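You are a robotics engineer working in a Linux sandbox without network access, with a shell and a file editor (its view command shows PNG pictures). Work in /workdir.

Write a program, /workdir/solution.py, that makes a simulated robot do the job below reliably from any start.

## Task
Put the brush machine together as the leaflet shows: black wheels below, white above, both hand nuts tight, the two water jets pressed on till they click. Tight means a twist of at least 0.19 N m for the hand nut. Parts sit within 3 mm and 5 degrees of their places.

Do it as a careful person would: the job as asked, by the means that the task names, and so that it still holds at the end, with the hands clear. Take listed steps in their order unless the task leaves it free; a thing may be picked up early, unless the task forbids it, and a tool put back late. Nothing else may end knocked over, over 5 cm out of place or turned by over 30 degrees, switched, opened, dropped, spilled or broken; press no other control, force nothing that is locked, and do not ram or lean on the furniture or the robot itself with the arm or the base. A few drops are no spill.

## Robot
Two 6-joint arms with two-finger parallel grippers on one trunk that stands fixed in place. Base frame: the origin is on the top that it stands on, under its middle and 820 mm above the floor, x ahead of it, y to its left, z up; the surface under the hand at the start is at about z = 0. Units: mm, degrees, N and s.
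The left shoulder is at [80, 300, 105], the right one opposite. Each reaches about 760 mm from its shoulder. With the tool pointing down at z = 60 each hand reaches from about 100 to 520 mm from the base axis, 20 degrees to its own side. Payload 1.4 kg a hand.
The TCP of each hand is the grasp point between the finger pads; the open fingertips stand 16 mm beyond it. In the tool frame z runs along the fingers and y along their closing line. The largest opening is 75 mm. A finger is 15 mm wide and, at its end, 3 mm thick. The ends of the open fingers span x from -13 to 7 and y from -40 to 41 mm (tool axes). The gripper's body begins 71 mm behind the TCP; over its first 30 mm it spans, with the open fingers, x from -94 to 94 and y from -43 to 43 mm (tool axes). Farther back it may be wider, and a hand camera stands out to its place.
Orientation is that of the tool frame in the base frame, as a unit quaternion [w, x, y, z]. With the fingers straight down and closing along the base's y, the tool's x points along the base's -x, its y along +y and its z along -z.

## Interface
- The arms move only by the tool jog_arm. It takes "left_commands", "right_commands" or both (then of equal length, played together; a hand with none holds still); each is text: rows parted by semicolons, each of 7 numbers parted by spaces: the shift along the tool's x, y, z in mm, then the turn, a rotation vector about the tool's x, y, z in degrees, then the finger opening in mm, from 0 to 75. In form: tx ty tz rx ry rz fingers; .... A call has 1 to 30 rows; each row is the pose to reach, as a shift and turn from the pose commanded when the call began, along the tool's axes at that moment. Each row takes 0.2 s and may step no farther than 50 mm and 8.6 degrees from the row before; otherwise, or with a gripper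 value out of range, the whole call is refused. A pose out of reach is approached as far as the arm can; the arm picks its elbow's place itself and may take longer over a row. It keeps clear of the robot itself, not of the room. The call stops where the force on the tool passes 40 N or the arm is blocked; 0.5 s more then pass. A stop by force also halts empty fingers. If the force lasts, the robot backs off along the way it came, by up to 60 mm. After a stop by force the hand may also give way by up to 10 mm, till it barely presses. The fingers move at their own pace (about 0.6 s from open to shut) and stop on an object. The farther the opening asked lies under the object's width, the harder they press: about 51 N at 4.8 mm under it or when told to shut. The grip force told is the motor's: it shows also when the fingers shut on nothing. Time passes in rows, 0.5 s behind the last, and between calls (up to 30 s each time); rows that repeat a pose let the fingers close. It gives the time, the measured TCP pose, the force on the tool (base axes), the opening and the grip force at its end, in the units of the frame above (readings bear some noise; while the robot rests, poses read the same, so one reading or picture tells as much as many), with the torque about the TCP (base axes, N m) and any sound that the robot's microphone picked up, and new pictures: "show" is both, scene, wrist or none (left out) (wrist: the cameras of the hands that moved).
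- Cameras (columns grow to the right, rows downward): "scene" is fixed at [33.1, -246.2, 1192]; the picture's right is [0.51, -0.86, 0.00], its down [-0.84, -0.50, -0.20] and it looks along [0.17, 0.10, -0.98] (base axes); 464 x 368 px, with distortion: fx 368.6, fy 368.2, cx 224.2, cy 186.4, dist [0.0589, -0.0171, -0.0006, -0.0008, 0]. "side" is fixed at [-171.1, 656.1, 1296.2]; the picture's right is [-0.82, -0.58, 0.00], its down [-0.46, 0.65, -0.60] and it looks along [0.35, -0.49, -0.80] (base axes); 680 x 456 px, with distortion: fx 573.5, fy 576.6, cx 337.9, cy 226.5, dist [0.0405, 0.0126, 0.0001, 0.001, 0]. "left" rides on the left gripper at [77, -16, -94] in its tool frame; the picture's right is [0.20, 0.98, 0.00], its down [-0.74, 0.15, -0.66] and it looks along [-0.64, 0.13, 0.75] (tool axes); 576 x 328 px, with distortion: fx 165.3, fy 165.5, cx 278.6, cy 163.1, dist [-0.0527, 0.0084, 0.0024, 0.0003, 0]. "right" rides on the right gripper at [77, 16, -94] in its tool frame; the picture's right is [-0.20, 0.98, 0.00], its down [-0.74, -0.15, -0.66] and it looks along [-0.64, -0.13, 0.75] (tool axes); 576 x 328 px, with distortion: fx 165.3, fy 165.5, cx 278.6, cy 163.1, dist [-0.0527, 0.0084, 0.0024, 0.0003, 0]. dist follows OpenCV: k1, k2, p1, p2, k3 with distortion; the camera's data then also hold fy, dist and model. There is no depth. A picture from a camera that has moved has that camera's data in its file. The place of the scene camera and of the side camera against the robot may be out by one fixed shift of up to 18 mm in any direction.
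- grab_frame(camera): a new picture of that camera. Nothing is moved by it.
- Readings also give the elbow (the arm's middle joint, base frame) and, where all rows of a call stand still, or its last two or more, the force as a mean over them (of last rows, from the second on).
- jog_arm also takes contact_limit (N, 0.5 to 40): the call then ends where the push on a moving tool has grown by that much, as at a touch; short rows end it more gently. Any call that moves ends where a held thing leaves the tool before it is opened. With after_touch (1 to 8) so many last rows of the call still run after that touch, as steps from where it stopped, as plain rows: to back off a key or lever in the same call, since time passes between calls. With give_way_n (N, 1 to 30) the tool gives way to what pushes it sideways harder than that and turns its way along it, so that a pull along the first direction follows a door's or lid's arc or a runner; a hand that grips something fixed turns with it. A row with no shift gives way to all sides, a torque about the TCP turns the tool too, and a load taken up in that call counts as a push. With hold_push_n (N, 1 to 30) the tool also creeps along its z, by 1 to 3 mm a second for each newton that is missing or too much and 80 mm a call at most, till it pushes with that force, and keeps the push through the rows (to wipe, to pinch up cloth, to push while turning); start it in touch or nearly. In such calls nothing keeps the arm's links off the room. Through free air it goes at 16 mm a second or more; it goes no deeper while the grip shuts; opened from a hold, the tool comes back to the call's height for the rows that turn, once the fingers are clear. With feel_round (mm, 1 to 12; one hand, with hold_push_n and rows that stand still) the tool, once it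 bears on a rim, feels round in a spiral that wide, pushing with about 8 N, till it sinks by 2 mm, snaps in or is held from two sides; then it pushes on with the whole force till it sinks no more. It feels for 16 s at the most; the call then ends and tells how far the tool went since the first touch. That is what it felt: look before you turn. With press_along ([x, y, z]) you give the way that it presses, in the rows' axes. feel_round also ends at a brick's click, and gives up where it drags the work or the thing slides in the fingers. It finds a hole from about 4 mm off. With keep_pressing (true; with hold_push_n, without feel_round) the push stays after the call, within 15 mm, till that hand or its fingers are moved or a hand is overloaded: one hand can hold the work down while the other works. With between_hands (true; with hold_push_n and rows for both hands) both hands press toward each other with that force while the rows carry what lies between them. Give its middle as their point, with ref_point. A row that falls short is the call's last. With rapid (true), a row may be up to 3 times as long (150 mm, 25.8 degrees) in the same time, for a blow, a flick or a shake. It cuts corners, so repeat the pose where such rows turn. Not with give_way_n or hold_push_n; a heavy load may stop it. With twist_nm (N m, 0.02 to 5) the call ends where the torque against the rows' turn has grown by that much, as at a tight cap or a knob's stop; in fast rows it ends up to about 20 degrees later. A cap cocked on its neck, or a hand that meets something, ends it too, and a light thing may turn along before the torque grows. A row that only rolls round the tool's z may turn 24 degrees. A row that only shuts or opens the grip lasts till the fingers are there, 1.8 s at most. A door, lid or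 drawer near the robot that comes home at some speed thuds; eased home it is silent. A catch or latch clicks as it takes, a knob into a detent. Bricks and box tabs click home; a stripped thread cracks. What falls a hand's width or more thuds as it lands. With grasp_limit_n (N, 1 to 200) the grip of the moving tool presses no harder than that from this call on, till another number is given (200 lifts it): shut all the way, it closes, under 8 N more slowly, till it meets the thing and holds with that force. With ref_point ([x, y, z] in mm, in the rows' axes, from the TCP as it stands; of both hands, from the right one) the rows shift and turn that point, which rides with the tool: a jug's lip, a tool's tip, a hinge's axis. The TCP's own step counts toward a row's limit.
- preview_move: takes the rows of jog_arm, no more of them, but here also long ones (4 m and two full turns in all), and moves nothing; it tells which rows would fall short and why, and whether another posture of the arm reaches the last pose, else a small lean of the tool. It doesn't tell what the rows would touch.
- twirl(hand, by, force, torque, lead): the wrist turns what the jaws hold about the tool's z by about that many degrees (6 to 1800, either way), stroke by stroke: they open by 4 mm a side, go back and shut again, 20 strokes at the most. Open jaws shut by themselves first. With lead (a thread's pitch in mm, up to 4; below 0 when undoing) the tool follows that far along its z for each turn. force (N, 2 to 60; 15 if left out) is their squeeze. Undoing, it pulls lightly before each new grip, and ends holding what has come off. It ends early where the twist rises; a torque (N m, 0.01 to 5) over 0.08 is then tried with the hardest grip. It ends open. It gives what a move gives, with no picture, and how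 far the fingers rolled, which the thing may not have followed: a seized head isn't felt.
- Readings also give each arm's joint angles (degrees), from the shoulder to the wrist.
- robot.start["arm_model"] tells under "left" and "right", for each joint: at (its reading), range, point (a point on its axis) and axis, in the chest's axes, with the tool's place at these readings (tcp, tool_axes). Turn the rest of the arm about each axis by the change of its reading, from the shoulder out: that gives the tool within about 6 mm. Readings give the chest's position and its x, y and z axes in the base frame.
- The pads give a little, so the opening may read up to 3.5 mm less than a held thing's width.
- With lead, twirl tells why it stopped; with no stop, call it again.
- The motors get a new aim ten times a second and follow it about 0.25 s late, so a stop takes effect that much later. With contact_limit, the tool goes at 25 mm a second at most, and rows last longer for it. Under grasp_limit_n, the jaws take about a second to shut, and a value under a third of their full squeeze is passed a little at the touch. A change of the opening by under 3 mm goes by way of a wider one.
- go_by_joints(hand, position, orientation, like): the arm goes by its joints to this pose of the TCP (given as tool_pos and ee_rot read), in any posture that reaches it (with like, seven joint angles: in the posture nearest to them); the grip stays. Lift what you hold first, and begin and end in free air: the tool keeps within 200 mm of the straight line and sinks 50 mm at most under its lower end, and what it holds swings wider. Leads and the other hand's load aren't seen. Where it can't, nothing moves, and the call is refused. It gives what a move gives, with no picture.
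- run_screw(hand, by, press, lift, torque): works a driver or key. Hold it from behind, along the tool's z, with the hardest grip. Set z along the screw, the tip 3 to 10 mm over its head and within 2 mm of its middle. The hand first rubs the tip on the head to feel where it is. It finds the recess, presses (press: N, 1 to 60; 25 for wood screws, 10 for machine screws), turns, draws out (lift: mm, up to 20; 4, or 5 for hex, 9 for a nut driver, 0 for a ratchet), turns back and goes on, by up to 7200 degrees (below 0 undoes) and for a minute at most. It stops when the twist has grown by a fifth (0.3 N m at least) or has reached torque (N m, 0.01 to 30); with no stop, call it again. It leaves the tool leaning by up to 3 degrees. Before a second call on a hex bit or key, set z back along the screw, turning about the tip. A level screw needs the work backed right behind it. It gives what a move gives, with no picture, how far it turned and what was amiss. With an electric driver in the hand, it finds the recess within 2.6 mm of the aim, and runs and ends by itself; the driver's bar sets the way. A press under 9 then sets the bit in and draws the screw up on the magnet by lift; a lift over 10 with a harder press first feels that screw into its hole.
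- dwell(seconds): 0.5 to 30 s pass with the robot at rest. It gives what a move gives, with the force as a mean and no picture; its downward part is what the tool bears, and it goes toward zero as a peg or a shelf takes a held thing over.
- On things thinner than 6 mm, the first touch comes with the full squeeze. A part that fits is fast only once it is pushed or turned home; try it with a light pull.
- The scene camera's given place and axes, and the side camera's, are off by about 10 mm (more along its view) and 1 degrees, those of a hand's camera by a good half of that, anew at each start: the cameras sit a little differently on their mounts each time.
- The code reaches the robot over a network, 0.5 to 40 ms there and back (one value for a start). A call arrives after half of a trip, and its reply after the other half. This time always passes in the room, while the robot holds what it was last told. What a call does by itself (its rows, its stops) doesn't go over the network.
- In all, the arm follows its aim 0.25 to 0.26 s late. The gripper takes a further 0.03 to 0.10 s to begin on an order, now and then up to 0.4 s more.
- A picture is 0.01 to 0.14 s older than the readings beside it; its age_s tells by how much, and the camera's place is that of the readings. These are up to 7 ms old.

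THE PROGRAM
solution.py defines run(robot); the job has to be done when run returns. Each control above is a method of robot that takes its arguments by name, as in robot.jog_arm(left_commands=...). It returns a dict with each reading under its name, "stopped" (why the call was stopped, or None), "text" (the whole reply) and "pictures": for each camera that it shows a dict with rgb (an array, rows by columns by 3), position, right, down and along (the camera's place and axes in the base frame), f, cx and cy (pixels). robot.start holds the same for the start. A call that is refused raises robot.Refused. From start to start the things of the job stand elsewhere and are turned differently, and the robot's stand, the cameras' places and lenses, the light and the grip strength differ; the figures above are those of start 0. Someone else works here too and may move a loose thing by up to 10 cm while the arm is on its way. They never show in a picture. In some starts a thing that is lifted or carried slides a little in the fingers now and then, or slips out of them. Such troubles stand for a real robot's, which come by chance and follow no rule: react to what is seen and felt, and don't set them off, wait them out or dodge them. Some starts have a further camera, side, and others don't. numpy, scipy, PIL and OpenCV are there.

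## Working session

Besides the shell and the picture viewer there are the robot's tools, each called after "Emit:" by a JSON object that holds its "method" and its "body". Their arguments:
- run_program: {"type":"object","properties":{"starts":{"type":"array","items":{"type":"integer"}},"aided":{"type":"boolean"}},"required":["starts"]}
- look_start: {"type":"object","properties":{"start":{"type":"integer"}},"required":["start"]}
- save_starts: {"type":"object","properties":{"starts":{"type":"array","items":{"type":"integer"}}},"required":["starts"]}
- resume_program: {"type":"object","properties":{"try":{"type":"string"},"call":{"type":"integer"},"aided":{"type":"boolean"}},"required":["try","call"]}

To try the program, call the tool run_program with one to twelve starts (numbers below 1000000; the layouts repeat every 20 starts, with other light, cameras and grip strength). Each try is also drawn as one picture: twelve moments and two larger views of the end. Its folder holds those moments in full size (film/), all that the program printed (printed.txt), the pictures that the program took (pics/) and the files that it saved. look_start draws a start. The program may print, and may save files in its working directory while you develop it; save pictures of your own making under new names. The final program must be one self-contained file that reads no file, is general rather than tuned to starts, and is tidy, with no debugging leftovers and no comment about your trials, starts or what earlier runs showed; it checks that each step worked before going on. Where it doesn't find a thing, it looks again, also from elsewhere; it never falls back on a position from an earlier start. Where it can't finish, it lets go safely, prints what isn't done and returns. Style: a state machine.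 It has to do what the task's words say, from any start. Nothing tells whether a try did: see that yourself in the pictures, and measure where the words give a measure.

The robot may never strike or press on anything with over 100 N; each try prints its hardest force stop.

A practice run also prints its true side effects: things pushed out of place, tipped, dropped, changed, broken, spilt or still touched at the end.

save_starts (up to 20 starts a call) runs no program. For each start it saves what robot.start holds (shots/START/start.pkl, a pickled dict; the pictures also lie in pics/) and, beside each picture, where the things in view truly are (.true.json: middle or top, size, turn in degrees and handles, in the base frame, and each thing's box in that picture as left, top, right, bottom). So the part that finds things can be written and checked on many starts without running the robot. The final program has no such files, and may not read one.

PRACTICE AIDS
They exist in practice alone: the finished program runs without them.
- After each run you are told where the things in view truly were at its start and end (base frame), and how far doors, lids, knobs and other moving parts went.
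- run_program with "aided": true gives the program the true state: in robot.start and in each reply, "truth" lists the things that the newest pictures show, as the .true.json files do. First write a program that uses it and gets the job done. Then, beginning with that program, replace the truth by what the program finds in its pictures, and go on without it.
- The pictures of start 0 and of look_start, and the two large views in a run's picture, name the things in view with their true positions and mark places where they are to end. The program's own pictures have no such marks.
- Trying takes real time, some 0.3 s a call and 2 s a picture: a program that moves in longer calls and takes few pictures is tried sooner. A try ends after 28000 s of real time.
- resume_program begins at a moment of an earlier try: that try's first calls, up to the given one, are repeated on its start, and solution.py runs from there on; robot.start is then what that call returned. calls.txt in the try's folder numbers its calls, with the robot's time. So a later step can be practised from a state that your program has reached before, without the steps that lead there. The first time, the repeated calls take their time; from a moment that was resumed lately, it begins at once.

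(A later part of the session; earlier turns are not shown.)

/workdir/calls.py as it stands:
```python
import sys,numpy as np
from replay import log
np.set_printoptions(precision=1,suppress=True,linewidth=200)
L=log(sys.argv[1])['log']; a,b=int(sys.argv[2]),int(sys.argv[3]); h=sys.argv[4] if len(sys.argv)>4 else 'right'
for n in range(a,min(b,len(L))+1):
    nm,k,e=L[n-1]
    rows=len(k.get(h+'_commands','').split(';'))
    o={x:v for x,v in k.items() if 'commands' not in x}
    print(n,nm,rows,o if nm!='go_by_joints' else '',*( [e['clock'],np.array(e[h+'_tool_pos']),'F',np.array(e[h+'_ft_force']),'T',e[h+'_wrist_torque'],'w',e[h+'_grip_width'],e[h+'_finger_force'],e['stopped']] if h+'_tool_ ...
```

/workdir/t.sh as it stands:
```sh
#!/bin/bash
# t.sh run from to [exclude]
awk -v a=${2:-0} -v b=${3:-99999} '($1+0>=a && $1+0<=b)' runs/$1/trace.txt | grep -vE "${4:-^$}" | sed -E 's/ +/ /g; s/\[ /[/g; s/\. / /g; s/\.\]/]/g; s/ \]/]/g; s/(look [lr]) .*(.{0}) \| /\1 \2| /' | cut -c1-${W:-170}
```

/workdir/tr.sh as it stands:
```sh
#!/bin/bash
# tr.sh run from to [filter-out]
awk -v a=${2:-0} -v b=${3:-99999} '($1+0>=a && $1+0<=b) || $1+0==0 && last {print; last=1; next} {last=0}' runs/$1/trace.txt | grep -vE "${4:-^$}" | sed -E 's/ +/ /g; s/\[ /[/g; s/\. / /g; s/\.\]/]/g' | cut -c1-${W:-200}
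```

View /workdir/tmp/v.png

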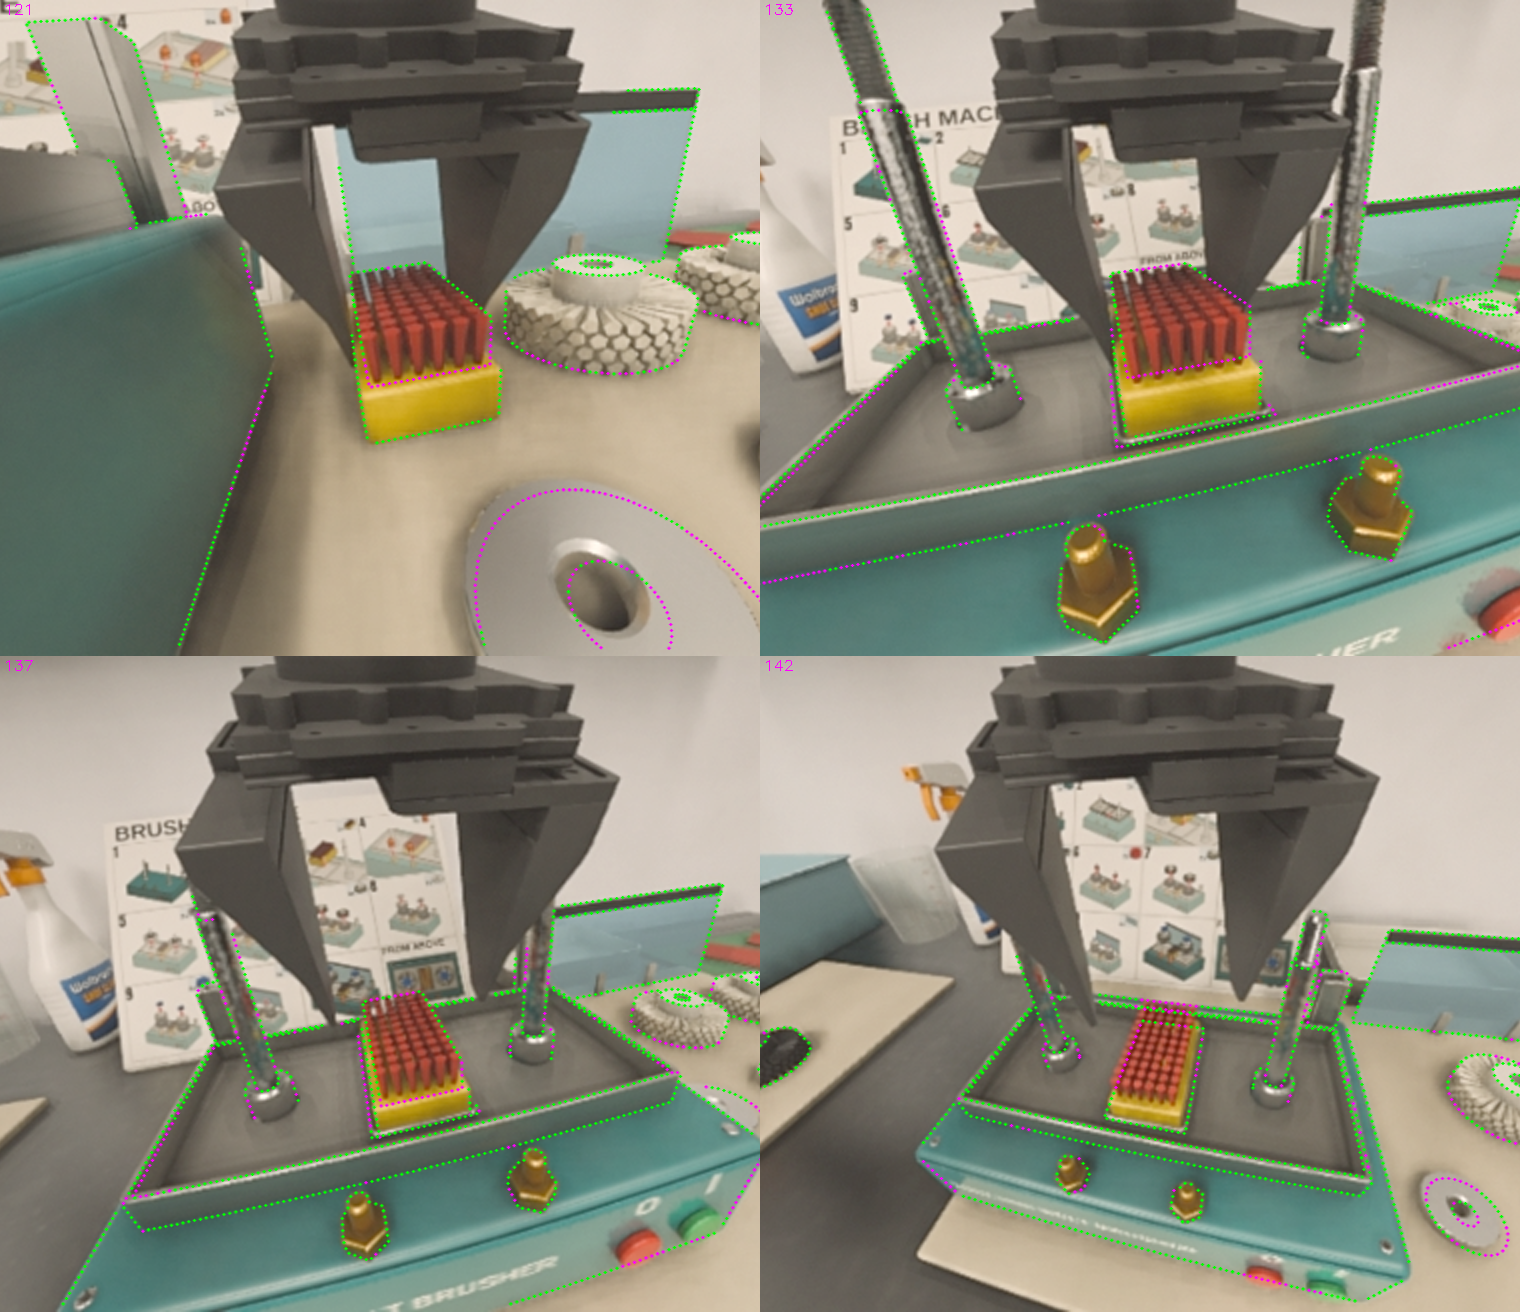

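```bash
cd /workdir && grep -n TROUBLE runs/008_start14/trace.txt | cut -c1-120; W=200 ./t.sh 008_start14 105 150 | cut -c1-200; echo; grep -n TROUBLE runs/008_start5/trace.txt | cut -c1-120;  W=230 ./tr.sh 008_start5 45 75 | cut -c1-220
```

```text
134:147 308 TROUBLE verify: the sole brush does not sit right
145:161 337 TROUBLE pick: the fingers did not close on the sole brush
156:174 361 TROUBLE pick: the fingers did not close on the sole brush
167:186 381 TROUBLE pick: the fingers did not close on the sole brush
178:198 401 TROUBLE pick: the fingers did not close on the sole brush
189:210 421 TROUBLE pick: the fingers did not close on the sole brush
200:222 441 TROUBLE pick: the fingers did not close on the sole brush
211:235 465 TROUBLE pick: the fingers did not close on the sole brush
214:236 471 TROUBLE Not done: sole brush, water jet, water jet, splash guard
105 224 lower to 62.2 h 62.1 off [0.7 1 62.1 -0.1 0.1 -0.1] F[4.2 3.7 1.1] w50.0 T[354 -166 153] y90.0 t0
106 226 lower to 50.1 h 49.8 off [0.9 0.1 49.8 -0 0 -0.2] F[4 3.5 1.3] w50.0 T[354 -166 141] y90.0 t0
107 227 lower to 37.8 h 39.1 off [1.7 1.1 39.1 -0 -0.1 -0] F[4.3 2.4 0.5] w50.0 T[355 -165 130] y90.0 t0
108 229 lower to 27.1 h 27.9 off [1.1 0.2 27.9 -0.1 -0 -0] F[3.1 2 0.3] w50.0 T[354 -166 119] y90.0 t0
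109 231 lower to 15.9 h 16.4 off [1.1 0.5 16.4 -0.1 -0.1 0.1] F[4.6 2.8 0.7] w50.0 T[354 -166 107] y90.0 t0
110 233 lower to 4.4 h 6.3 off [1.4 0.9 6.3 0.1 -0.3 -0] F[0.7 0.5 1.1] w50.0 T[354 -166 98] y90.0 t0
111 234 lower to -1.0 h 0.5 off [1.3 0.8 0.5 0.3 -0.3 -0.1] F[0.4 1 1.1] w50.0 T[354 -166 92] y90.0 t0
112 234 look r | splpan[2.8 -6.2 -0.3] y-0.5 macbas[2.7 -7 -0.2] y-0.7
112 234 > release
113 236 fingers 67 F[1.1 -0.3 0.4] w66.7
115 239 > verify
116 239 look r | macbas[2.7 -7 -0.2] y-0.7
116 239 > choose
116 239 plan solbru right direct True at [423.9 -368.8 12.3] head -0 pitch 25 q [-11 13 112 32 85 -10]
116 239 > pick
120 255 settle [0.2 0.2 0.4 -0.1 -0 -0.1] droop [1.3 -0.4 2 -0.4 1.1 0.1]
121 255 look r | solbru[-0.5 -8.1 0.3] y-0.3 macbas[2.6 -6.9 -0.2] y-0.7
125 260 look r | macbas[2.6 -6.8 -0.2] y-0.7
127 268 settle [-0.1 -0 -0.3 -0.2 0.1 0.1] droop [1.1 -0.6 0.8 0.4 1.5 -0.2]
128 269 fingers 0 F[-0.1 -0.3 0.1] w43.2
129 269 look r | solbru[-0.6 -7.3 0.4] y0.0 macbas[2.6 -6.7 -0.1] y-0.6
130 271 > bring
132 278 look r | solbru[1.2 -5.7 0.9] y-0.7 macbas[2.6 -6.7 -0.1] y-0.7
134 286 settle [0.7 0.6 0.4 0.1 -0.1 -0] droop [0.6 0.3 0.2 1.3 -0.1 -0.1]
135 286 look r | solbru[1.2 -6.6 0.2] y-0.6 macbas[2.6 -6.7 -0.1] y-0.7
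137 294 settle [-0.4 -0.3 -0.3 0 -0.1 0] droop [0.6 0.5 2.8 0.8 -0.9 -0.6]
138 294 look r | solbru[1.2 -5.7 0.7] y-0.6 macbas[2.6 -6.7 -0.1] y-0.7
138 294 > lower
139 296 lower to 3.5 h 7.3 off [0.1 0.5 7.3 0.2 -0.1 0] F[1.8 1.7 6.7] w43.2 T[355 -166 110] y-90.0 t0
140 297 lower to 7.3 h 7.7 off [0.8 0.2 7.7 0.2 -0.2 -0.1] F[-3.1 -0.9 -3.2] w43.2 T[355 -166 110] y-90.0 t0
141 297 look r | solbru[2.3 -6.4 0.3] y-0.7 macbas[2.6 -6.7 -0.1] y-0.7
142 303 stir to 2.0 h 4.4 off [-2.1 -0.2 4.4 -0.3 0.8 0] F[-2.1 -1.5 0.1] w43.2 T[353 -167 106] y-90.0 t0
143 303 look r | solbru[2.8 -5.7 1.4] y-0.6 t1.5/0 macbas[2.5 -6.7 -0] y-0.7
143 303 > release
144 304 fingers 60 F[-2.6 -0.8 -0.9] w60.2
146 308 > verify
147 308 look r | macbas[2.5 -6.7 -0.1] y-0.7
147 308 TROUBLE verify: the sole brush does not sit right
147 308 > recover
148 309 fingers 60 F[4 1.1 2.3] w60.2
150 313 > choose
150 313 plan solbru right direct True at [357.2 -172.4 87.8] head -1 pitch 25 q [26 1 108 51 100 25]
150 313 > pick

66:59 109 TROUBLE pick: the fingers do not get down to the splash guard
74:64 118 TROUBLE pick: the splash guard is not where it was
91:76 148 TROUBLE pick: the splash guard is not where it was
108:89 180 TROUBLE pick: the splash guard is not where it was
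125:102 211 TROUBLE pick: the splash guard is not where it was
142:115 242 TROUBLE pick: the splash guard is not where it was
159:128 276 TROUBLE pick: the splash guard is not where it was
176:141 307 TROUBLE pick: the splash guard is not where it was
179:142 313 TROUBLE Not done: splash guard, splash pan, sole brush, water jet, water jet, black wheel, black wheel
45 70 look r macbas:0.83 solbru:0.66 cladis:0.90 cladis:0.79 hannut:0.92 | macbas[10.7 3.5 -0.5] y0.7
45 70 find splash pan -
45 70 find water jet -
45 70 find black wheel -
45 70 find spacer ring -
45 70 find white wheel [442.1 -446.1 12 ] [13.1 2.9 -0.1]
45 70 find white wheel [443.7 -550.5 12 ] [14.7 3.5 -0.1]
45 70 find splash guard -
45 70 look r macbas:0.84 solbru:0.65 cladis:0.90 cladis:0.77 hannut:0.92 whiwhe:0.85 whiwhe:0.75 | macbas[10.8 3.5 -0.5] y0.7
47 76 look r macbas:1.00 solbru:0.77 cladis:0.95 cladis:0.70 hannut:0.93 hannut:0.93 whiwhe:0.82 whiwhe:0.79 | macbas[10.8 3.2 -0.5] y0.7
47 76 find splash pan -
47 76 find water jet -
47 76 find black wheel -
47 76 find spacer ring -
47 76 find splash guard [533.5 -460.6 12 ] [14.5 5.4 -0.5] y0.6
47 76 look r macbas:1.00 solbru:0.77 cladis:0.95 cladis:0.93 hannut:0.92 hannut:0.93 whiwhe:0.82 whiwhe:0.79 splgua:0.96 | macbas[10.8 3.2 -0.5] y0.7
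50 84 look l macbas:0.92 | macbas[11.1 3.4 -0.5] y0.6
50 84 find splash pan -
50 84 find water jet [271.3 254.1 12 ] [2.3 7.1 0 ]
50 84 find water jet [274.1 199.3 12 ] [3.1 7.3 0 ]
50 84 find black wheel [354.4 273.6 12 ] [2.4 8.6 -0.1]
50 84 find black wheel [347.5 392.8 12 ] [0.5 7.8 -0.1]
50 84 find spacer ring [268 318.9 12 ] [2 6.9 0 ]
50 84 find spacer ring [263.9 388.1 12 ] [0.9 6.1 0 ]
50 84 look l macbas:0.92 watjet:0.94 watjet:0.92 blawhe:0.96 blawhe:0.94 sparin:0.83 sparin:0.75 | macbas[11.1 3.1 -0.4] y0.6
52 88 look l macbas:1.00 blawhe:0.96 blawhe:0.93 | macbas[11 3.1 -0.4] y0.7
52 88 find splash pan [463 335.1 12 ] [0 10.1 -0.5] y1.3
52 88 look l macbas:1.00 blawhe:0.97 blawhe:0.93 splpan:0.83 | macbas[11.1 3 -0.4] y0.6
53 92 > choose
53 92 plan splgua right direct True at [533.5 -460.9 12 ] head 91 pitch 37 q [-13 53 41 81 127 -108]
53 92 > pick
56 106 settle [0.4 0.7 1.1 -0.1 -0 0.1] droop [0.7 -2.3 -0.1 -0 0.4 -0.6]
57 106 look r macbas:0.48 cladis:1.00 cladis:1.00 hannut:0.89 hannut:0.90 whiwhe:0.93 whiwhe:0.89 splgua:0.77 | splgua[14.4 5.2 -0.5] y0.5 macbas[11 3 -0.3] y0.6
59 109 TROUBLE pick: the fingers do not get down to the splash guard
59 109 > recover
60 110 fingers 22 F[-11.7 2 0.1] w21.8
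61 111 > choose
61 111 plan splgua right direct True at [533.5 -460.8 12 ] head 90 pitch 37 q [-13 54 40 81 127 -108]
61 111 > pick
63 118 settle [-0.2 0.5 -0.4 0.1 -0.1 -0 ] droop [0.7 -2.7 0.6 -0.1 -0.1 -0 ]
64 118 look r macbas:0.63 cladis:1.00 cladis:1.00 hannut:1.00 hannut:0.82 whiwhe:0.83 whiwhe:0.90 splgua:0.43 | splgua[15.8 5.8 -0.5] y0.8 t0.0/3 macbas[10.9 3.9 -0.3] y0.6
64 118 TROUBLE pick: the splash guard is not where it was
64 118 > recover
65 119 fingers 22 F[-4.8 0.6 -0.8] w21.8
66 120 > choose
66 120 > search
69 130 look r | 
69 130 find splash guard -
71 133 look r | 
71 133 find splash guard -
73 137 look r macbas:0.84 solbru:0.72 cladis:1.00 hannut:0.78 hannut:0.93 whiwhe:0.85 whiwhe:0.80 | macbas[10.9 3.9 -0.3] y0.6
73 137 find splash guard [531.2 -462.7 12 ] [10.2 4.3 -0.5] y1.2 t0.0/3
73 137 look r macbas:0.83 solbru:0.72 cladis:1.00 hannut:0.78 hannut:0.93 whiwhe:0.85 whiwhe:0.80 splgua:0.97 | macbas[11 4 -0.3] y0.7
73 137 > choose
73 137 plan splgua right direct True at [529 -463.5 15.9] head 91 pitch 37 q [-13 52 43 80 127 -109]
73 137 > pick
75 148 settle [0.3 -0.5 -0.1 0.1 -0.1 0.2] droop [0.3 -3.1 1.1 -1.1 -1 -1.2]
```

```bash
cd /workdir && python3 replay.py 008_start5 57,64,76,47 "scale=2,crop=(100,0,480,328)" && cp tmp/v.png tmp/v1.png && python3 replay.py 008_start14 138,141,143,147 "scale=3,crop=(180,60,420,300)"; python3 calls.py 008_start5 54 62 right guard; grep -E "^14[3-7] " runs/008_start14/trace.txt | cut -c1-220;  python3 calls.py 008_start14 144 148 right sole
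```

```text
54 jog_arm 24 {} 97.5 [ 508.8 -539.8  159.2] F [-8.9  1.  -2.8] T [0.12, 0.05, 0.0] w 21.8 0.1 None ('splash g', [519.0, -466.0, 70.0], -90.0, 0)
55 jog_arm 18 {} 101.7 [ 516.9 -542.   156.5] F [-0.3 -0.5  1.1] T [0.02, 0.01, -0.02] w 21.8 0.1 None ('splash g', [519.0, -466.0, 70.0], -90.0, 0)
56 jog_arm 17 {} 105.6 [ 516.6 -541.7  153.2] F [-3.5  0.1 -0.7] T [0.02, -0.02, 0.01] w 21.8 0.0 None ('splash g', [519.0, -466.0, 70.0], -90.0, 0)
57 grab_frame 1 {'camera': 'right'} ('splash g', [519.0, -466.0, 70.0], -90.0, 0)
58 jog_arm 5 {} 107.4 [ 521.3 -543.   141.1] F [-12.2   1.3  -4.4] T [0.06, -0.05, 0.08] w 21.8 0.1 None ('splash g', [519.0, -466.0, 70.0], -90.0, 0)
59 jog_arm 5 {} 108.9 [ 527.6 -543.3  139.9] F [-12.5   2.2  -0.6] T [0.05, -0.09, 0.06] w 21.8 0.2 None ('splash g', [521.0, -467.0, 70.0], -90.0, 2)
60 jog_arm 2 {} 109.9 [ 527.6 -543.3  139.9] F [-11.7   2.    0.1] T [0.06, -0.03, 0.05] w 21.8 0.0 None ('splash g', [521.0, -467.0, 70.0], -90.0, 3)
61 jog_arm 5 {} 111.4 [ 526.8 -544.6  149.6] F [ 3.2  0.3 -0.2] T [-0.07, 0.05, -0.03] w 21.8 0.1 None ('splash g', [521.0, -467.0, 70.0], -90.0, 3)
62 jog_arm 6 {} 113.4 [ 516.2 -543.9  151.5] F [10.4 -0.3  2.5] T [-0.02, 0.04, -0.06] w 21.8 0.0 None ('splash g', [521.0, -467.0, 70.0], -90.0, 3)
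143 303   look r macbas:0.68 solbru:0.78 cladis:0.85 whiwhe:0.81 whiwhe:0.92 splgua:1.00 splpan:0.65 | solbru[ 2.8 -5.7  1.4] y-0.6 t1.5/0 macbas[ 2.5 -6.7 -0. ] y-0.7
143 303 > release
144 304   fingers 60 F[-2.6 -0.8 -0.9] w60.2
146 308 > verify
147 308   look r macbas:0.81 solbru:0.68 cladis:0.80 cladis:0.94 hannut:1.00 whiwhe:0.85 whiwhe:0.83 splgua:1.00 splpan:0.75 | macbas[ 2.5 -6.7 -0.1] y-0.7
147 308 TROUBLE verify: the sole brush does not sit right
147 308 > recover
144 jog_arm 2 {} 304.5 [ 352.6 -168.4  110. ] F [-2.6 -0.8 -0.9] T [0.0, 0.01, 0.01] w 60.2 0.1 None ('sole bru', [353.0, -166.0, 103.0], -90.0, 0)
145 jog_arm 8 {} 306.7 [ 353.3 -169.3  151.2] F [-4.  -1.8 -4.1] T [0.1, -0.02, -0.03] w 60.2 0.0 None ('sole bru', [353.0, -166.0, 103.0], -90.0, 0)
146 jog_arm 4 {} 308.0 [ 324.4 -167.6  160.8] F [3.2 0.8 2.3] T [0.01, -0.05, 0.05] w 60.2 0.0 None ('sole bru', [353.0, -166.0, 103.0], -90.0, 0)
147 grab_frame 1 {'camera': 'right'} ('sole bru', [353.0, -166.0, 103.0], -90.0, 0)
148 jog_arm 2 {} 309.1 [ 324.1 -167.9  160.6] F [4.  1.1 2.3] T [0.1, -0.06, 0.07] w 60.2 0.0 None ('sole bru', [353.0, -166.0, 103.0], -90.0, 0)
```

View /workdir/tmp/v1.png

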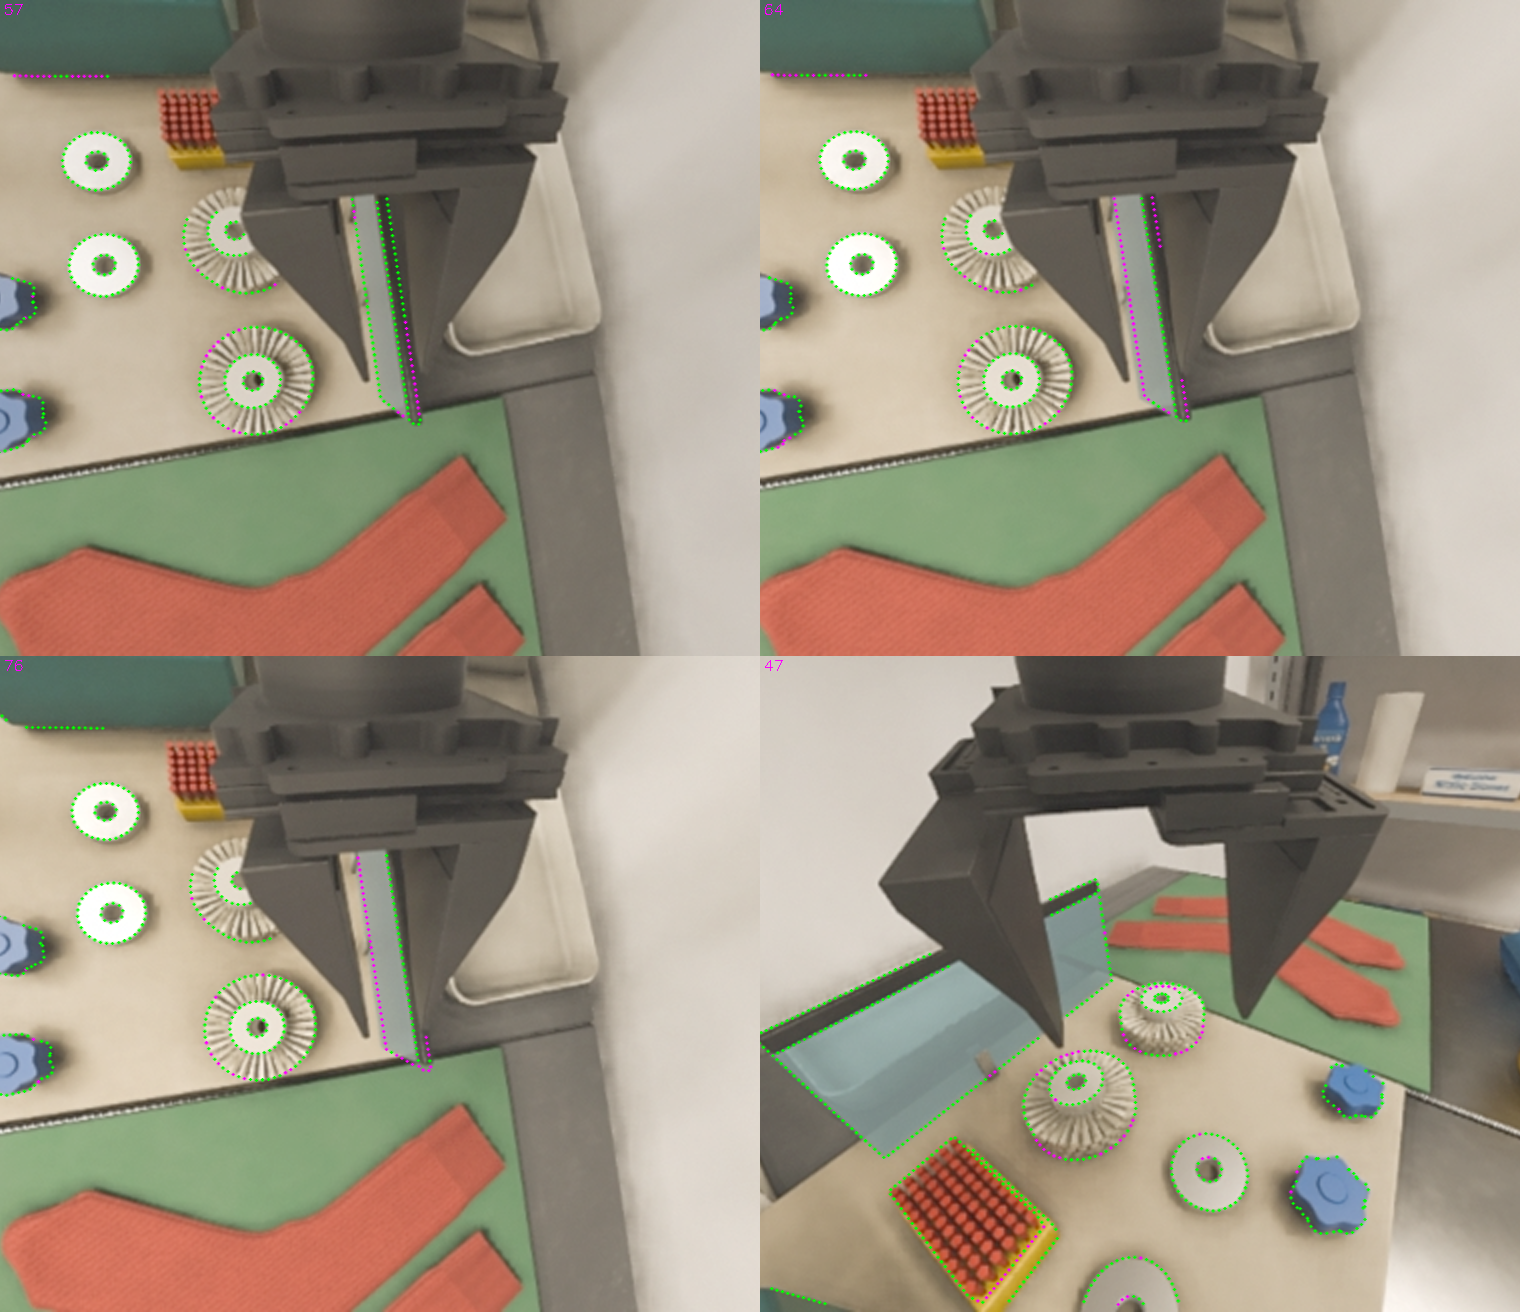

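```bash
cd /workdir && W=190 ./t.sh 008_start9 200 256 'find' | cut -c1-190; python3 calls.py 008_start9 208 214 right disc | cut -c1-230;  python3 calls.py 008_start9 244 253 right disc | cut -c1-230
```

```text
200 438 fingers 52 F[-1.4 -1.5 0.6] w52.3
202 440 > verify
203 440 look r | macbas[-7.2 -5.7 -0.4] y-1.3
203 440 > choose
203 440 plan cladis right direct True at [319.1 -382.8 11.6] head -0 pitch 32 q [-20 -15 142 20 82 -18]
203 440 > pick
206 456 settle [6 0.3 -3.7 0.2 -2.7 0.5] droop [-4.5 -6.8 9 -10 -6.8 3.6]
207 456 look r | cladis[-11.6 -5.6 -0.9] macbas[-7.2 -5.7 -0.4] y-1.3
210 459 look r | macbas[-7.1 -5.7 -0.4] y-1.3
213 472 settle [8.5 0.1 -0.4 -0.2 -3 0.6] droop [-4.2 -6.8 9 -10 -6.8 5.3]
214 473 fingers 0 F[-0.4 0.3 1.7] w0.1
214 473 TROUBLE pick: the fingers did not close on the clamp disc
214 473 > recover
215 475 fingers 62 F[-0.9 1.2 0.5] w61.7
217 478 > choose
217 478 plan cladis right direct True at [319.4 -382.6 11.7] head 0 pitch 32 q [-19 -15 142 19 82 -18]
217 478 > pick
220 490 settle [6 0.5 -4.8 0.2 -2.5 0.6] droop [-4.5 -6.8 9 -10 -6.8 3.9]
221 490 look r | cladis[5.4 -3.6 -0.8] macbas[-7.1 -5.7 -0.4] y-1.3
221 490 TROUBLE pick: the clamp disc is not where it was
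221 490 > recover
222 491 fingers 62 F[-2.5 -0.1 -0.7] w61.7
224 494 > choose
224 494 plan cladis right direct True at [317.5 -462.7 11.8] head -15 pitch 32 q [-34 -7 136 18 82 -17]
224 494 > pick
227 506 settle [6.5 0.4 -4.3 0.4 -2.8 0.6] droop [-4.5 -5.7 9 -10 -6.8 6.4]
228 506 look r | cladis[-13.6 -6.1 -0.7] macbas[-7.1 -5.7 -0.4] y-1.3
231 509 look r | macbas[-7.1 -5.7 -0.4] y-1.3
234 522 settle [9.7 -0.8 -1.1 -0.5 -3.1 0.7] droop [-4 -5.2 9 -10 -6.8 6.7]
235 523 fingers 0 F[-1.1 1.2 0.5] w42.5
236 523 look r | cladis[-13.2 -7.1 -0.7] macbas[-7.1 -5.7 -0.4] y-1.3
237 525 > bring
239 531 look r | cladis[-8.2 -6 0.1] t3.5/3 macbas[-7.1 -5.7 -0.4] y-1.3
241 540 settle [-6.6 0.1 -1 0.1 -2.9 0.5] droop [0.4 -6.8 9 -10 -1.1 -2.3]
242 540 look r | cladis[-7.9 -6.5 -0.4] t2.9/2 macbas[-7.1 -5.7 -0.4] y-1.3
244 549 settle [-6.4 -1 -0.1 0.4 -2.9 0.1] droop [-0 -6.8 9 -10 -0.9 -2]
245 549 look r | cladis[-7.5 -6.8 -0.8] t2.9/2 macbas[-7.1 -5.7 -0.4] y-1.3
247 558 settle [-6.7 -2.2 -0.5 0.4 -2.9 -0.1] droop [-0.3 -6.8 9 -10 -0.8 -2.8]
248 558 look r | cladis[-8 -6 -0.8] t2.9/2 macbas[-7.1 -5.7 -0.4] y-1.3
250 566 settle [-6.5 -0.2 -0.1 0.5 -2.9 0.1] droop [0.1 -6.8 9 -10 -0.4 -3.1]
251 566 look r | cladis[-8.7 -6.1 -0.6] t2.8/2 macbas[-7.1 -5.7 -0.4] y-1.3
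251 566 > lower
252 567 !! stopped in row 2 (right hand): the held thing left the tool; the commanded pose is now the measured one {'heard': 'thud'}
252 567 TROUBLE lower: the right arm was stopped: stopped in row 2 (right hand): the held thing left the tool; the commanded pose is now the measured one
252 567 > recover
253 569 fingers 62 F[-1.4 -2.2 -2.5] w62.3
254 570 fingers 62 F[-1 -0.2 -0.6] w62.3
256 573 > choose
256 573 > search
208 jog_arm 3 {} 457.8 [ 328.5 -380.6   44. ] F [-1.6 -1.4  2.1] T [0.04, 0.09, 0.08] w 62.3 0.1 None ('clamp di', [331.0, -377.0, 17.0], -90.0, 0) ('clamp di', [331.0, -457.0, 17.0], -90.0, 0)
209 jog_arm 3 {} 458.9 [ 331.5 -381.4   35.8] F [-2.5  0.4  6.5] T [-0.04, 0.13, -0.02] w 62.3 0.1 None ('clamp di', [331.0, -377.0, 17.0], -90.0, 0) ('clamp di', [331.0, -457.0, 17.0], -90.0, 0)
210 grab_frame 1 {'camera': 'right'} ('clamp di', [331.0, -377.0, 17.0], -90.0, 0) ('clamp di', [331.0, -457.0, 17.0], -90.0, 0)
211 jog_arm 18 {} 463.4 [ 335.4 -382.6   36.5] F [-2.2 -0.8  1.5] T [0.01, 0.02, 0.06] w 62.4 0.1 None ('clamp di', [331.0, -377.0, 17.0], -90.0, 0) ('clamp di', [331.0, -457.0, 17.0], -90.0, 0)
212 jog_arm 18 {} 467.5 [ 335.5 -383.    36.5] F [-1.1  0.5  0.5] T [0.04, -0.01, 0.03] w 62.4 0.0 None ('clamp di', [331.0, -377.0, 17.0], -90.0, 0) ('clamp di', [331.0, -457.0, 17.0], -90.0, 0)
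213 jog_arm 19 {} 471.9 [ 335.9 -382.6   36.6] F [-0.6 -0.2  0.9] T [0.06, 0.01, 0.03] w 62.4 0.1 None ('clamp di', [331.0, -377.0, 17.0], -90.0, 0) ('clamp di', [331.0, -457.0, 17.0], -90.0, 0)
214 jog_arm 2 {} 473.2 [ 339.2 -383.3   38.4] F [-0.4  0.3  1.7] T [-0.03, -0.01, 0.01] w 0.1 38.5 None ('clamp di', [314.0, -379.0, 17.0], -51.0, 0) ('clamp di', [331.0, -457.0, 17.0], -90.0, 0)
244 jog_arm 18 {} 548.9 [ 356.6 -239.5  245.2] F [0.8 0.2 0.1] T [0.02, 0.02, 0.01] w 42.2 50.2 None ('clamp di', [314.0, -379.0, 17.0], -51.0, 0) ('clamp di', [348.0, -241.0, 223.0], -61.0, 2)
245 grab_frame 1 {'camera': 'right'} ('clamp di', [314.0, -379.0, 17.0], -51.0, 0) ('clamp di', [348.0, -241.0, 223.0], -61.0, 2)
246 jog_arm 18 {} 553.3 [ 356.7 -239.9  245.3] F [1.  0.  0.4] T [0.03, -0.02, -0.02] w 42.2 49.2 None ('clamp di', [314.0, -379.0, 17.0], -51.0, 0) ('clamp di', [349.0, -242.0, 223.0], -61.0, 2)
247 jog_arm 18 {} 557.5 [ 356.3 -241.3  244.9] F [-0.8  0.9 -2.3] T [-0.03, -0.05, -0.05] w 42.2 49.4 None ('clamp di', [314.0, -379.0, 17.0], -51.0, 0) ('clamp di', [348.0, -243.0, 223.0], -61.0, 2)
248 grab_frame 1 {'camera': 'right'} ('clamp di', [314.0, -379.0, 17.0], -51.0, 0) ('clamp di', [348.0, -243.0, 223.0], -61.0, 2)
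249 jog_arm 18 {} 561.9 [ 357.4 -241.1  245. ] F [-0.4 -0.3 -1.3] T [0.01, -0.03, 0.02] w 42.2 49.1 None ('clamp di', [314.0, -379.0, 17.0], -51.0, 0) ('clamp di', [349.0, -243.0, 223.0], -61.0, 2)
250 jog_arm 18 {} 566.1 [ 356.7 -240.   245.3] F [ 1.  -0.7  0.1] T [-0.01, 0.02, 0.02] w 42.2 49.1 None ('clamp di', [314.0, -379.0, 17.0], -51.0, 0) ('clamp di', [349.0, -242.0, 223.0], -61.0, 2)
251 grab_frame 1 {'camera': 'right'} ('clamp di', [314.0, -379.0, 17.0], -51.0, 0) ('clamp di', [349.0, -242.0, 223.0], -61.0, 2)
252 jog_arm 6 {} 567.4 [ 356.1 -240.1  244.6] F [-2.2  1.1 -1.3] T [0.01, -0.03, -0.01] w 0.0 34.7 stopped in row 2 (right hand): the held thing left the tool; the commanded pose is now the measured one ('clamp di', [314.0, -379.0
253 jog_arm 2 {} 568.7 [ 356.1 -239.9  244.7] F [-1.4 -2.2 -2.5] T [0.02, -0.01, 0.01] w 62.3 0.2 None ('clamp di', [314.0, -379.0, 17.0], -51.0, 0) ('clamp di', [172.0, -399.0, 5.0], -133.0, 180)
```

```bash
cd /workdir && grep -n -E "TROUBLE|!!" runs/008_start2/trace.txt | cut -c1-150 | head -12; W=190 ./t.sh 008_start2 53 100 'find.* -$|lower to' | cut -c1-190
```

```text
79:75 152 TROUBLE pick: the black wheel is not where it was
100:102 219 TROUBLE pick: the black wheel is not where it was
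258:282 610 TROUBLE pick: the fingers do not get down to the hand nut
269:296 644 TROUBLE pick: the fingers did not close on the hand nut
280:310 679 TROUBLE pick: the fingers did not close on the hand nut
288:317 695 TROUBLE pick: the hand nut is not where it was
299:331 729 TROUBLE pick: the fingers did not close on the hand nut
307:338 745 TROUBLE pick: the hand nut is not where it was
323:354 784 TROUBLE pick: the fingers did not close on the hand nut
331:361 800 TROUBLE pick: the hand nut is not where it was
334:362 803 TROUBLE Not done: hand nut
53 92 > choose
53 92 plan blawhe left direct False at [351.2 286.1 11.9] head 0 pitch 14 q [3 4 117 48 88 4]
53 92 > pick
55 104 settle [0.6 0 1 -0.1 -0.1 -0.2] droop [-0.1 1 0.7 0.3 -0.4 -0.9]
56 104 look l | blawhe[14.2 7.1 -0.2] macbas[22.3 3 -0.4] y0.6
59 107 look l | 
60 111 settle [-0.5 0.1 0.5 0.1 -0 -0.1] droop [0.1 0.3 0.8 0.9 0 -1.2]
61 112 fingers 0 F[-1 0.1 -0.6] w34.6
62 112 look l | blawhe[14.3 6.9 -0.2]
63 114 > set_down
65 118 look l | blawhe[18.4 4.7 -1] t0.7/1 macbas[22.2 3.2 -0.3] y0.7
66 123 settle [0.5 0.4 -0.9 -0.1 0.1 0] droop [-0.6 0.2 1.7 -0.1 -0.2 -1.6]
68 126 fingers 52 F[1.1 1.4 1.5] w51.8
70 129 > choose
70 129 plan blawhe right direct True at [244.3 56.4 0] head 55 pitch 38 q [62 8 122 19 94 9]
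70 129 > pick
74 152 settle [-1.2 -0.1 -1.4 -0.2 0.1 0.2] droop [0.6 1.9 1.8 0.3 -0.1 -0]
75 152 look r | blawhe[87.9 -50.7 -1.4] macbas[21.4 4 -0.4] y0.8
75 152 TROUBLE pick: the black wheel is not where it was
75 152 > recover
76 153 fingers 52 F[-0.5 0.7 -0.1] w52.1
78 156 > choose
78 156 plan blawhe left direct False at [347 406.7 12.1] head 15 pitch 14 q [-20 7 114 49 87 -4]
78 156 > pick
82 173 settle [-0.4 0.6 -0.6 -0.1 0.2 0.2] droop [-1.1 1.1 1.3 0.4 -0.2 -1.4]
83 173 look l | blawhe[12.9 7.2 0]
86 176 look l | 
87 180 settle [0.7 -0.2 -0.1 0.1 0.1 0] droop [-0.6 2.1 0.2 0.9 0.3 -0.8]
88 181 fingers 0 F[0.9 0.5 -0.2] w32.8
89 181 look l | blawhe[12.3 6.6 0.2]
90 183 > set_down
92 189 look l | blawhe[18.3 5.3 -1.3] t1.4/2 macbas[21.5 4 -0.4] y0.7
93 194 settle [-0.9 0.1 0.4 0.1 -0 -0.1] droop [0.1 1.5 0.4 1.4 0.6 -0.7]
95 196 fingers 52 F[-0.5 0.5 2.1] w51.7
97 199 > choose
97 199 plan blawhe right direct True at [243.4 56.4 -0] head 65 pitch 38 q [60 7 122 19 86 -1]
97 199 > pick
```

```bash
cd /workdir && W=170 ./t.sh 008_start10 53 110 'find.* -$|lower to|settle' | cut -c1-170 | head -50; python3 calls.py 008_start10 75 78 right pan | cut -c1-230; python3 calls.py 008_start9 146 151 right | cut -c1-200; grep -E "^149 " runs/008_start9/trace.txt | cut -c1-420
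```

```text
53 92 > choose
53 92 plan splpan left direct False at [475.8 339.4 12] head -3 pitch 14 q [-5 32 85 50 89 -10]
53 92 > pick
56 100 look l | splpan[2.4 0.3 -0.5] y-0.2
59 104 look l | 
63 117 fingers 0 F[-3.5 -0.6 -0.1] w50.3
64 117 look l | splpan[2 0.8 -0.7] y-0.1
65 120 > set_down
67 125 look l | splpan[5.3 -3.6 -1.1] y-0.0 t0.8/1 macbas[4.9 -4.9 -0.4] y-0.3
70 134 fingers 67 F[-1 0.3 2.8] w67.3
72 136 > choose
72 136 plan splpan right direct True at [230.8 51.1 0] head 90 pitch 32 q [59 15 115 24 72 -29]
72 136 > pick
77 156 look r | splpan[-82.2 -33.6 -0.4] y0.6 macbas[4.6 -4.4 -0.4] y-0.2
77 156 TROUBLE pick: the splash pan is not where it was
77 156 > recover
78 157 fingers 67 F[0.3 -0.5 -1.1] w67.1
80 160 > choose
80 160 > search
82 162 look r | macbas[4.5 -4.3 -0.4] y-0.2
82 162 find splash pan [313.8 73.3 12] [3.8 -8.7 11.5] y0.7
82 162 look r | macbas[4.4 -4.6 -0.4] y-0.2
82 162 > choose
82 162 TROUBLE choose: the splash pan cannot be taken
82 162 > recover
82 162 > choose
82 162 TROUBLE choose: the splash pan cannot be taken
82 162 > recover
82 162 > choose
82 162 TROUBLE choose: the splash pan cannot be taken
82 162 > recover
82 162 > choose
82 162 TROUBLE choose: the splash pan cannot be taken
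82 162 > recover
82 162 > choose
82 162 TROUBLE choose: the splash pan cannot be taken
82 162 > recover
82 162 > choose
82 162 TROUBLE choose: the splash pan cannot be taken
82 162 > recover
82 162 > choose
82 162 TROUBLE choose: the splash pan cannot be taken
82 162 > give_up
82 162 > finish
84 172 TROUBLE Not done: splash pan, sole brush, water jet, water jet, black wheel, black wheel, spacer ring, spacer ring, white wheel, white wheel
84 172 cpu 20
75 jog_arm 11 {} 151.5 [225.5  48.8  52.5] F [3.9 5.4 0.8] T [-0.07, 0.05, 0.06] w 67.1 0.1 None ('splash p', [310.0, 82.0, 9.0], -180.0, 0)
76 jog_arm 17 {} 155.5 [228.9  47.3  48.3] F [ 0.5 -0.1 -0.1] T [-0.03, 0.02, 0.02] w 67.1 0.1 None ('splash p', [310.0, 82.0, 9.0], -180.0, 0)
77 grab_frame 1 {'camera': 'right'} ('splash p', [310.0, 82.0, 9.0], -180.0, 0)
78 jog_arm 2 {} 156.7 [228.9  47.3  48.3] F [ 0.3 -0.5 -1.1] T [0.03, 0.04, 0.03] w 67.1 0.0 None ('splash p', [310.0, 82.0, 9.0], -180.0, 0)
146 jog_arm 2 {} 306.4 [ 354.4 -239.5  164.3] F [-4.  -2.6 -3.1] T [0.06, -0.06, 0.04] w 24.6 50.2 None
147 grab_frame 1 {'camera': 'right'}
148 jog_arm 25 {} 312.2 [ 353.3 -239.   163.5] F [-0.6 -0.7  4.9] T [-0.05, 0.05, 0.04] w 24.6 50.1 None
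149 jog_arm 2 {} 314.0 [ 353.9 -240.   164.2] F [ 0.1 -0.8 -0.1] T [-0.04, -0.02, 0.03] w 43.7 0.0 None
150 jog_arm 5 {} 315.6 [ 352.5 -241.8  179.7] F [-0.8  1.4 -3.4] T [0.04, -0.08, -0.08] w 43.7 0.1 None
151 jog_arm 4 {} 316.9 [ 320.8 -247.   187.3] F [ 4.3 -0.5  2.4] T [0.01, -0.08, 0.11] w 43.7 0.0 None
149 314   fingers 44 F[ 0.1 -0.8 -0.1] w43.7
```

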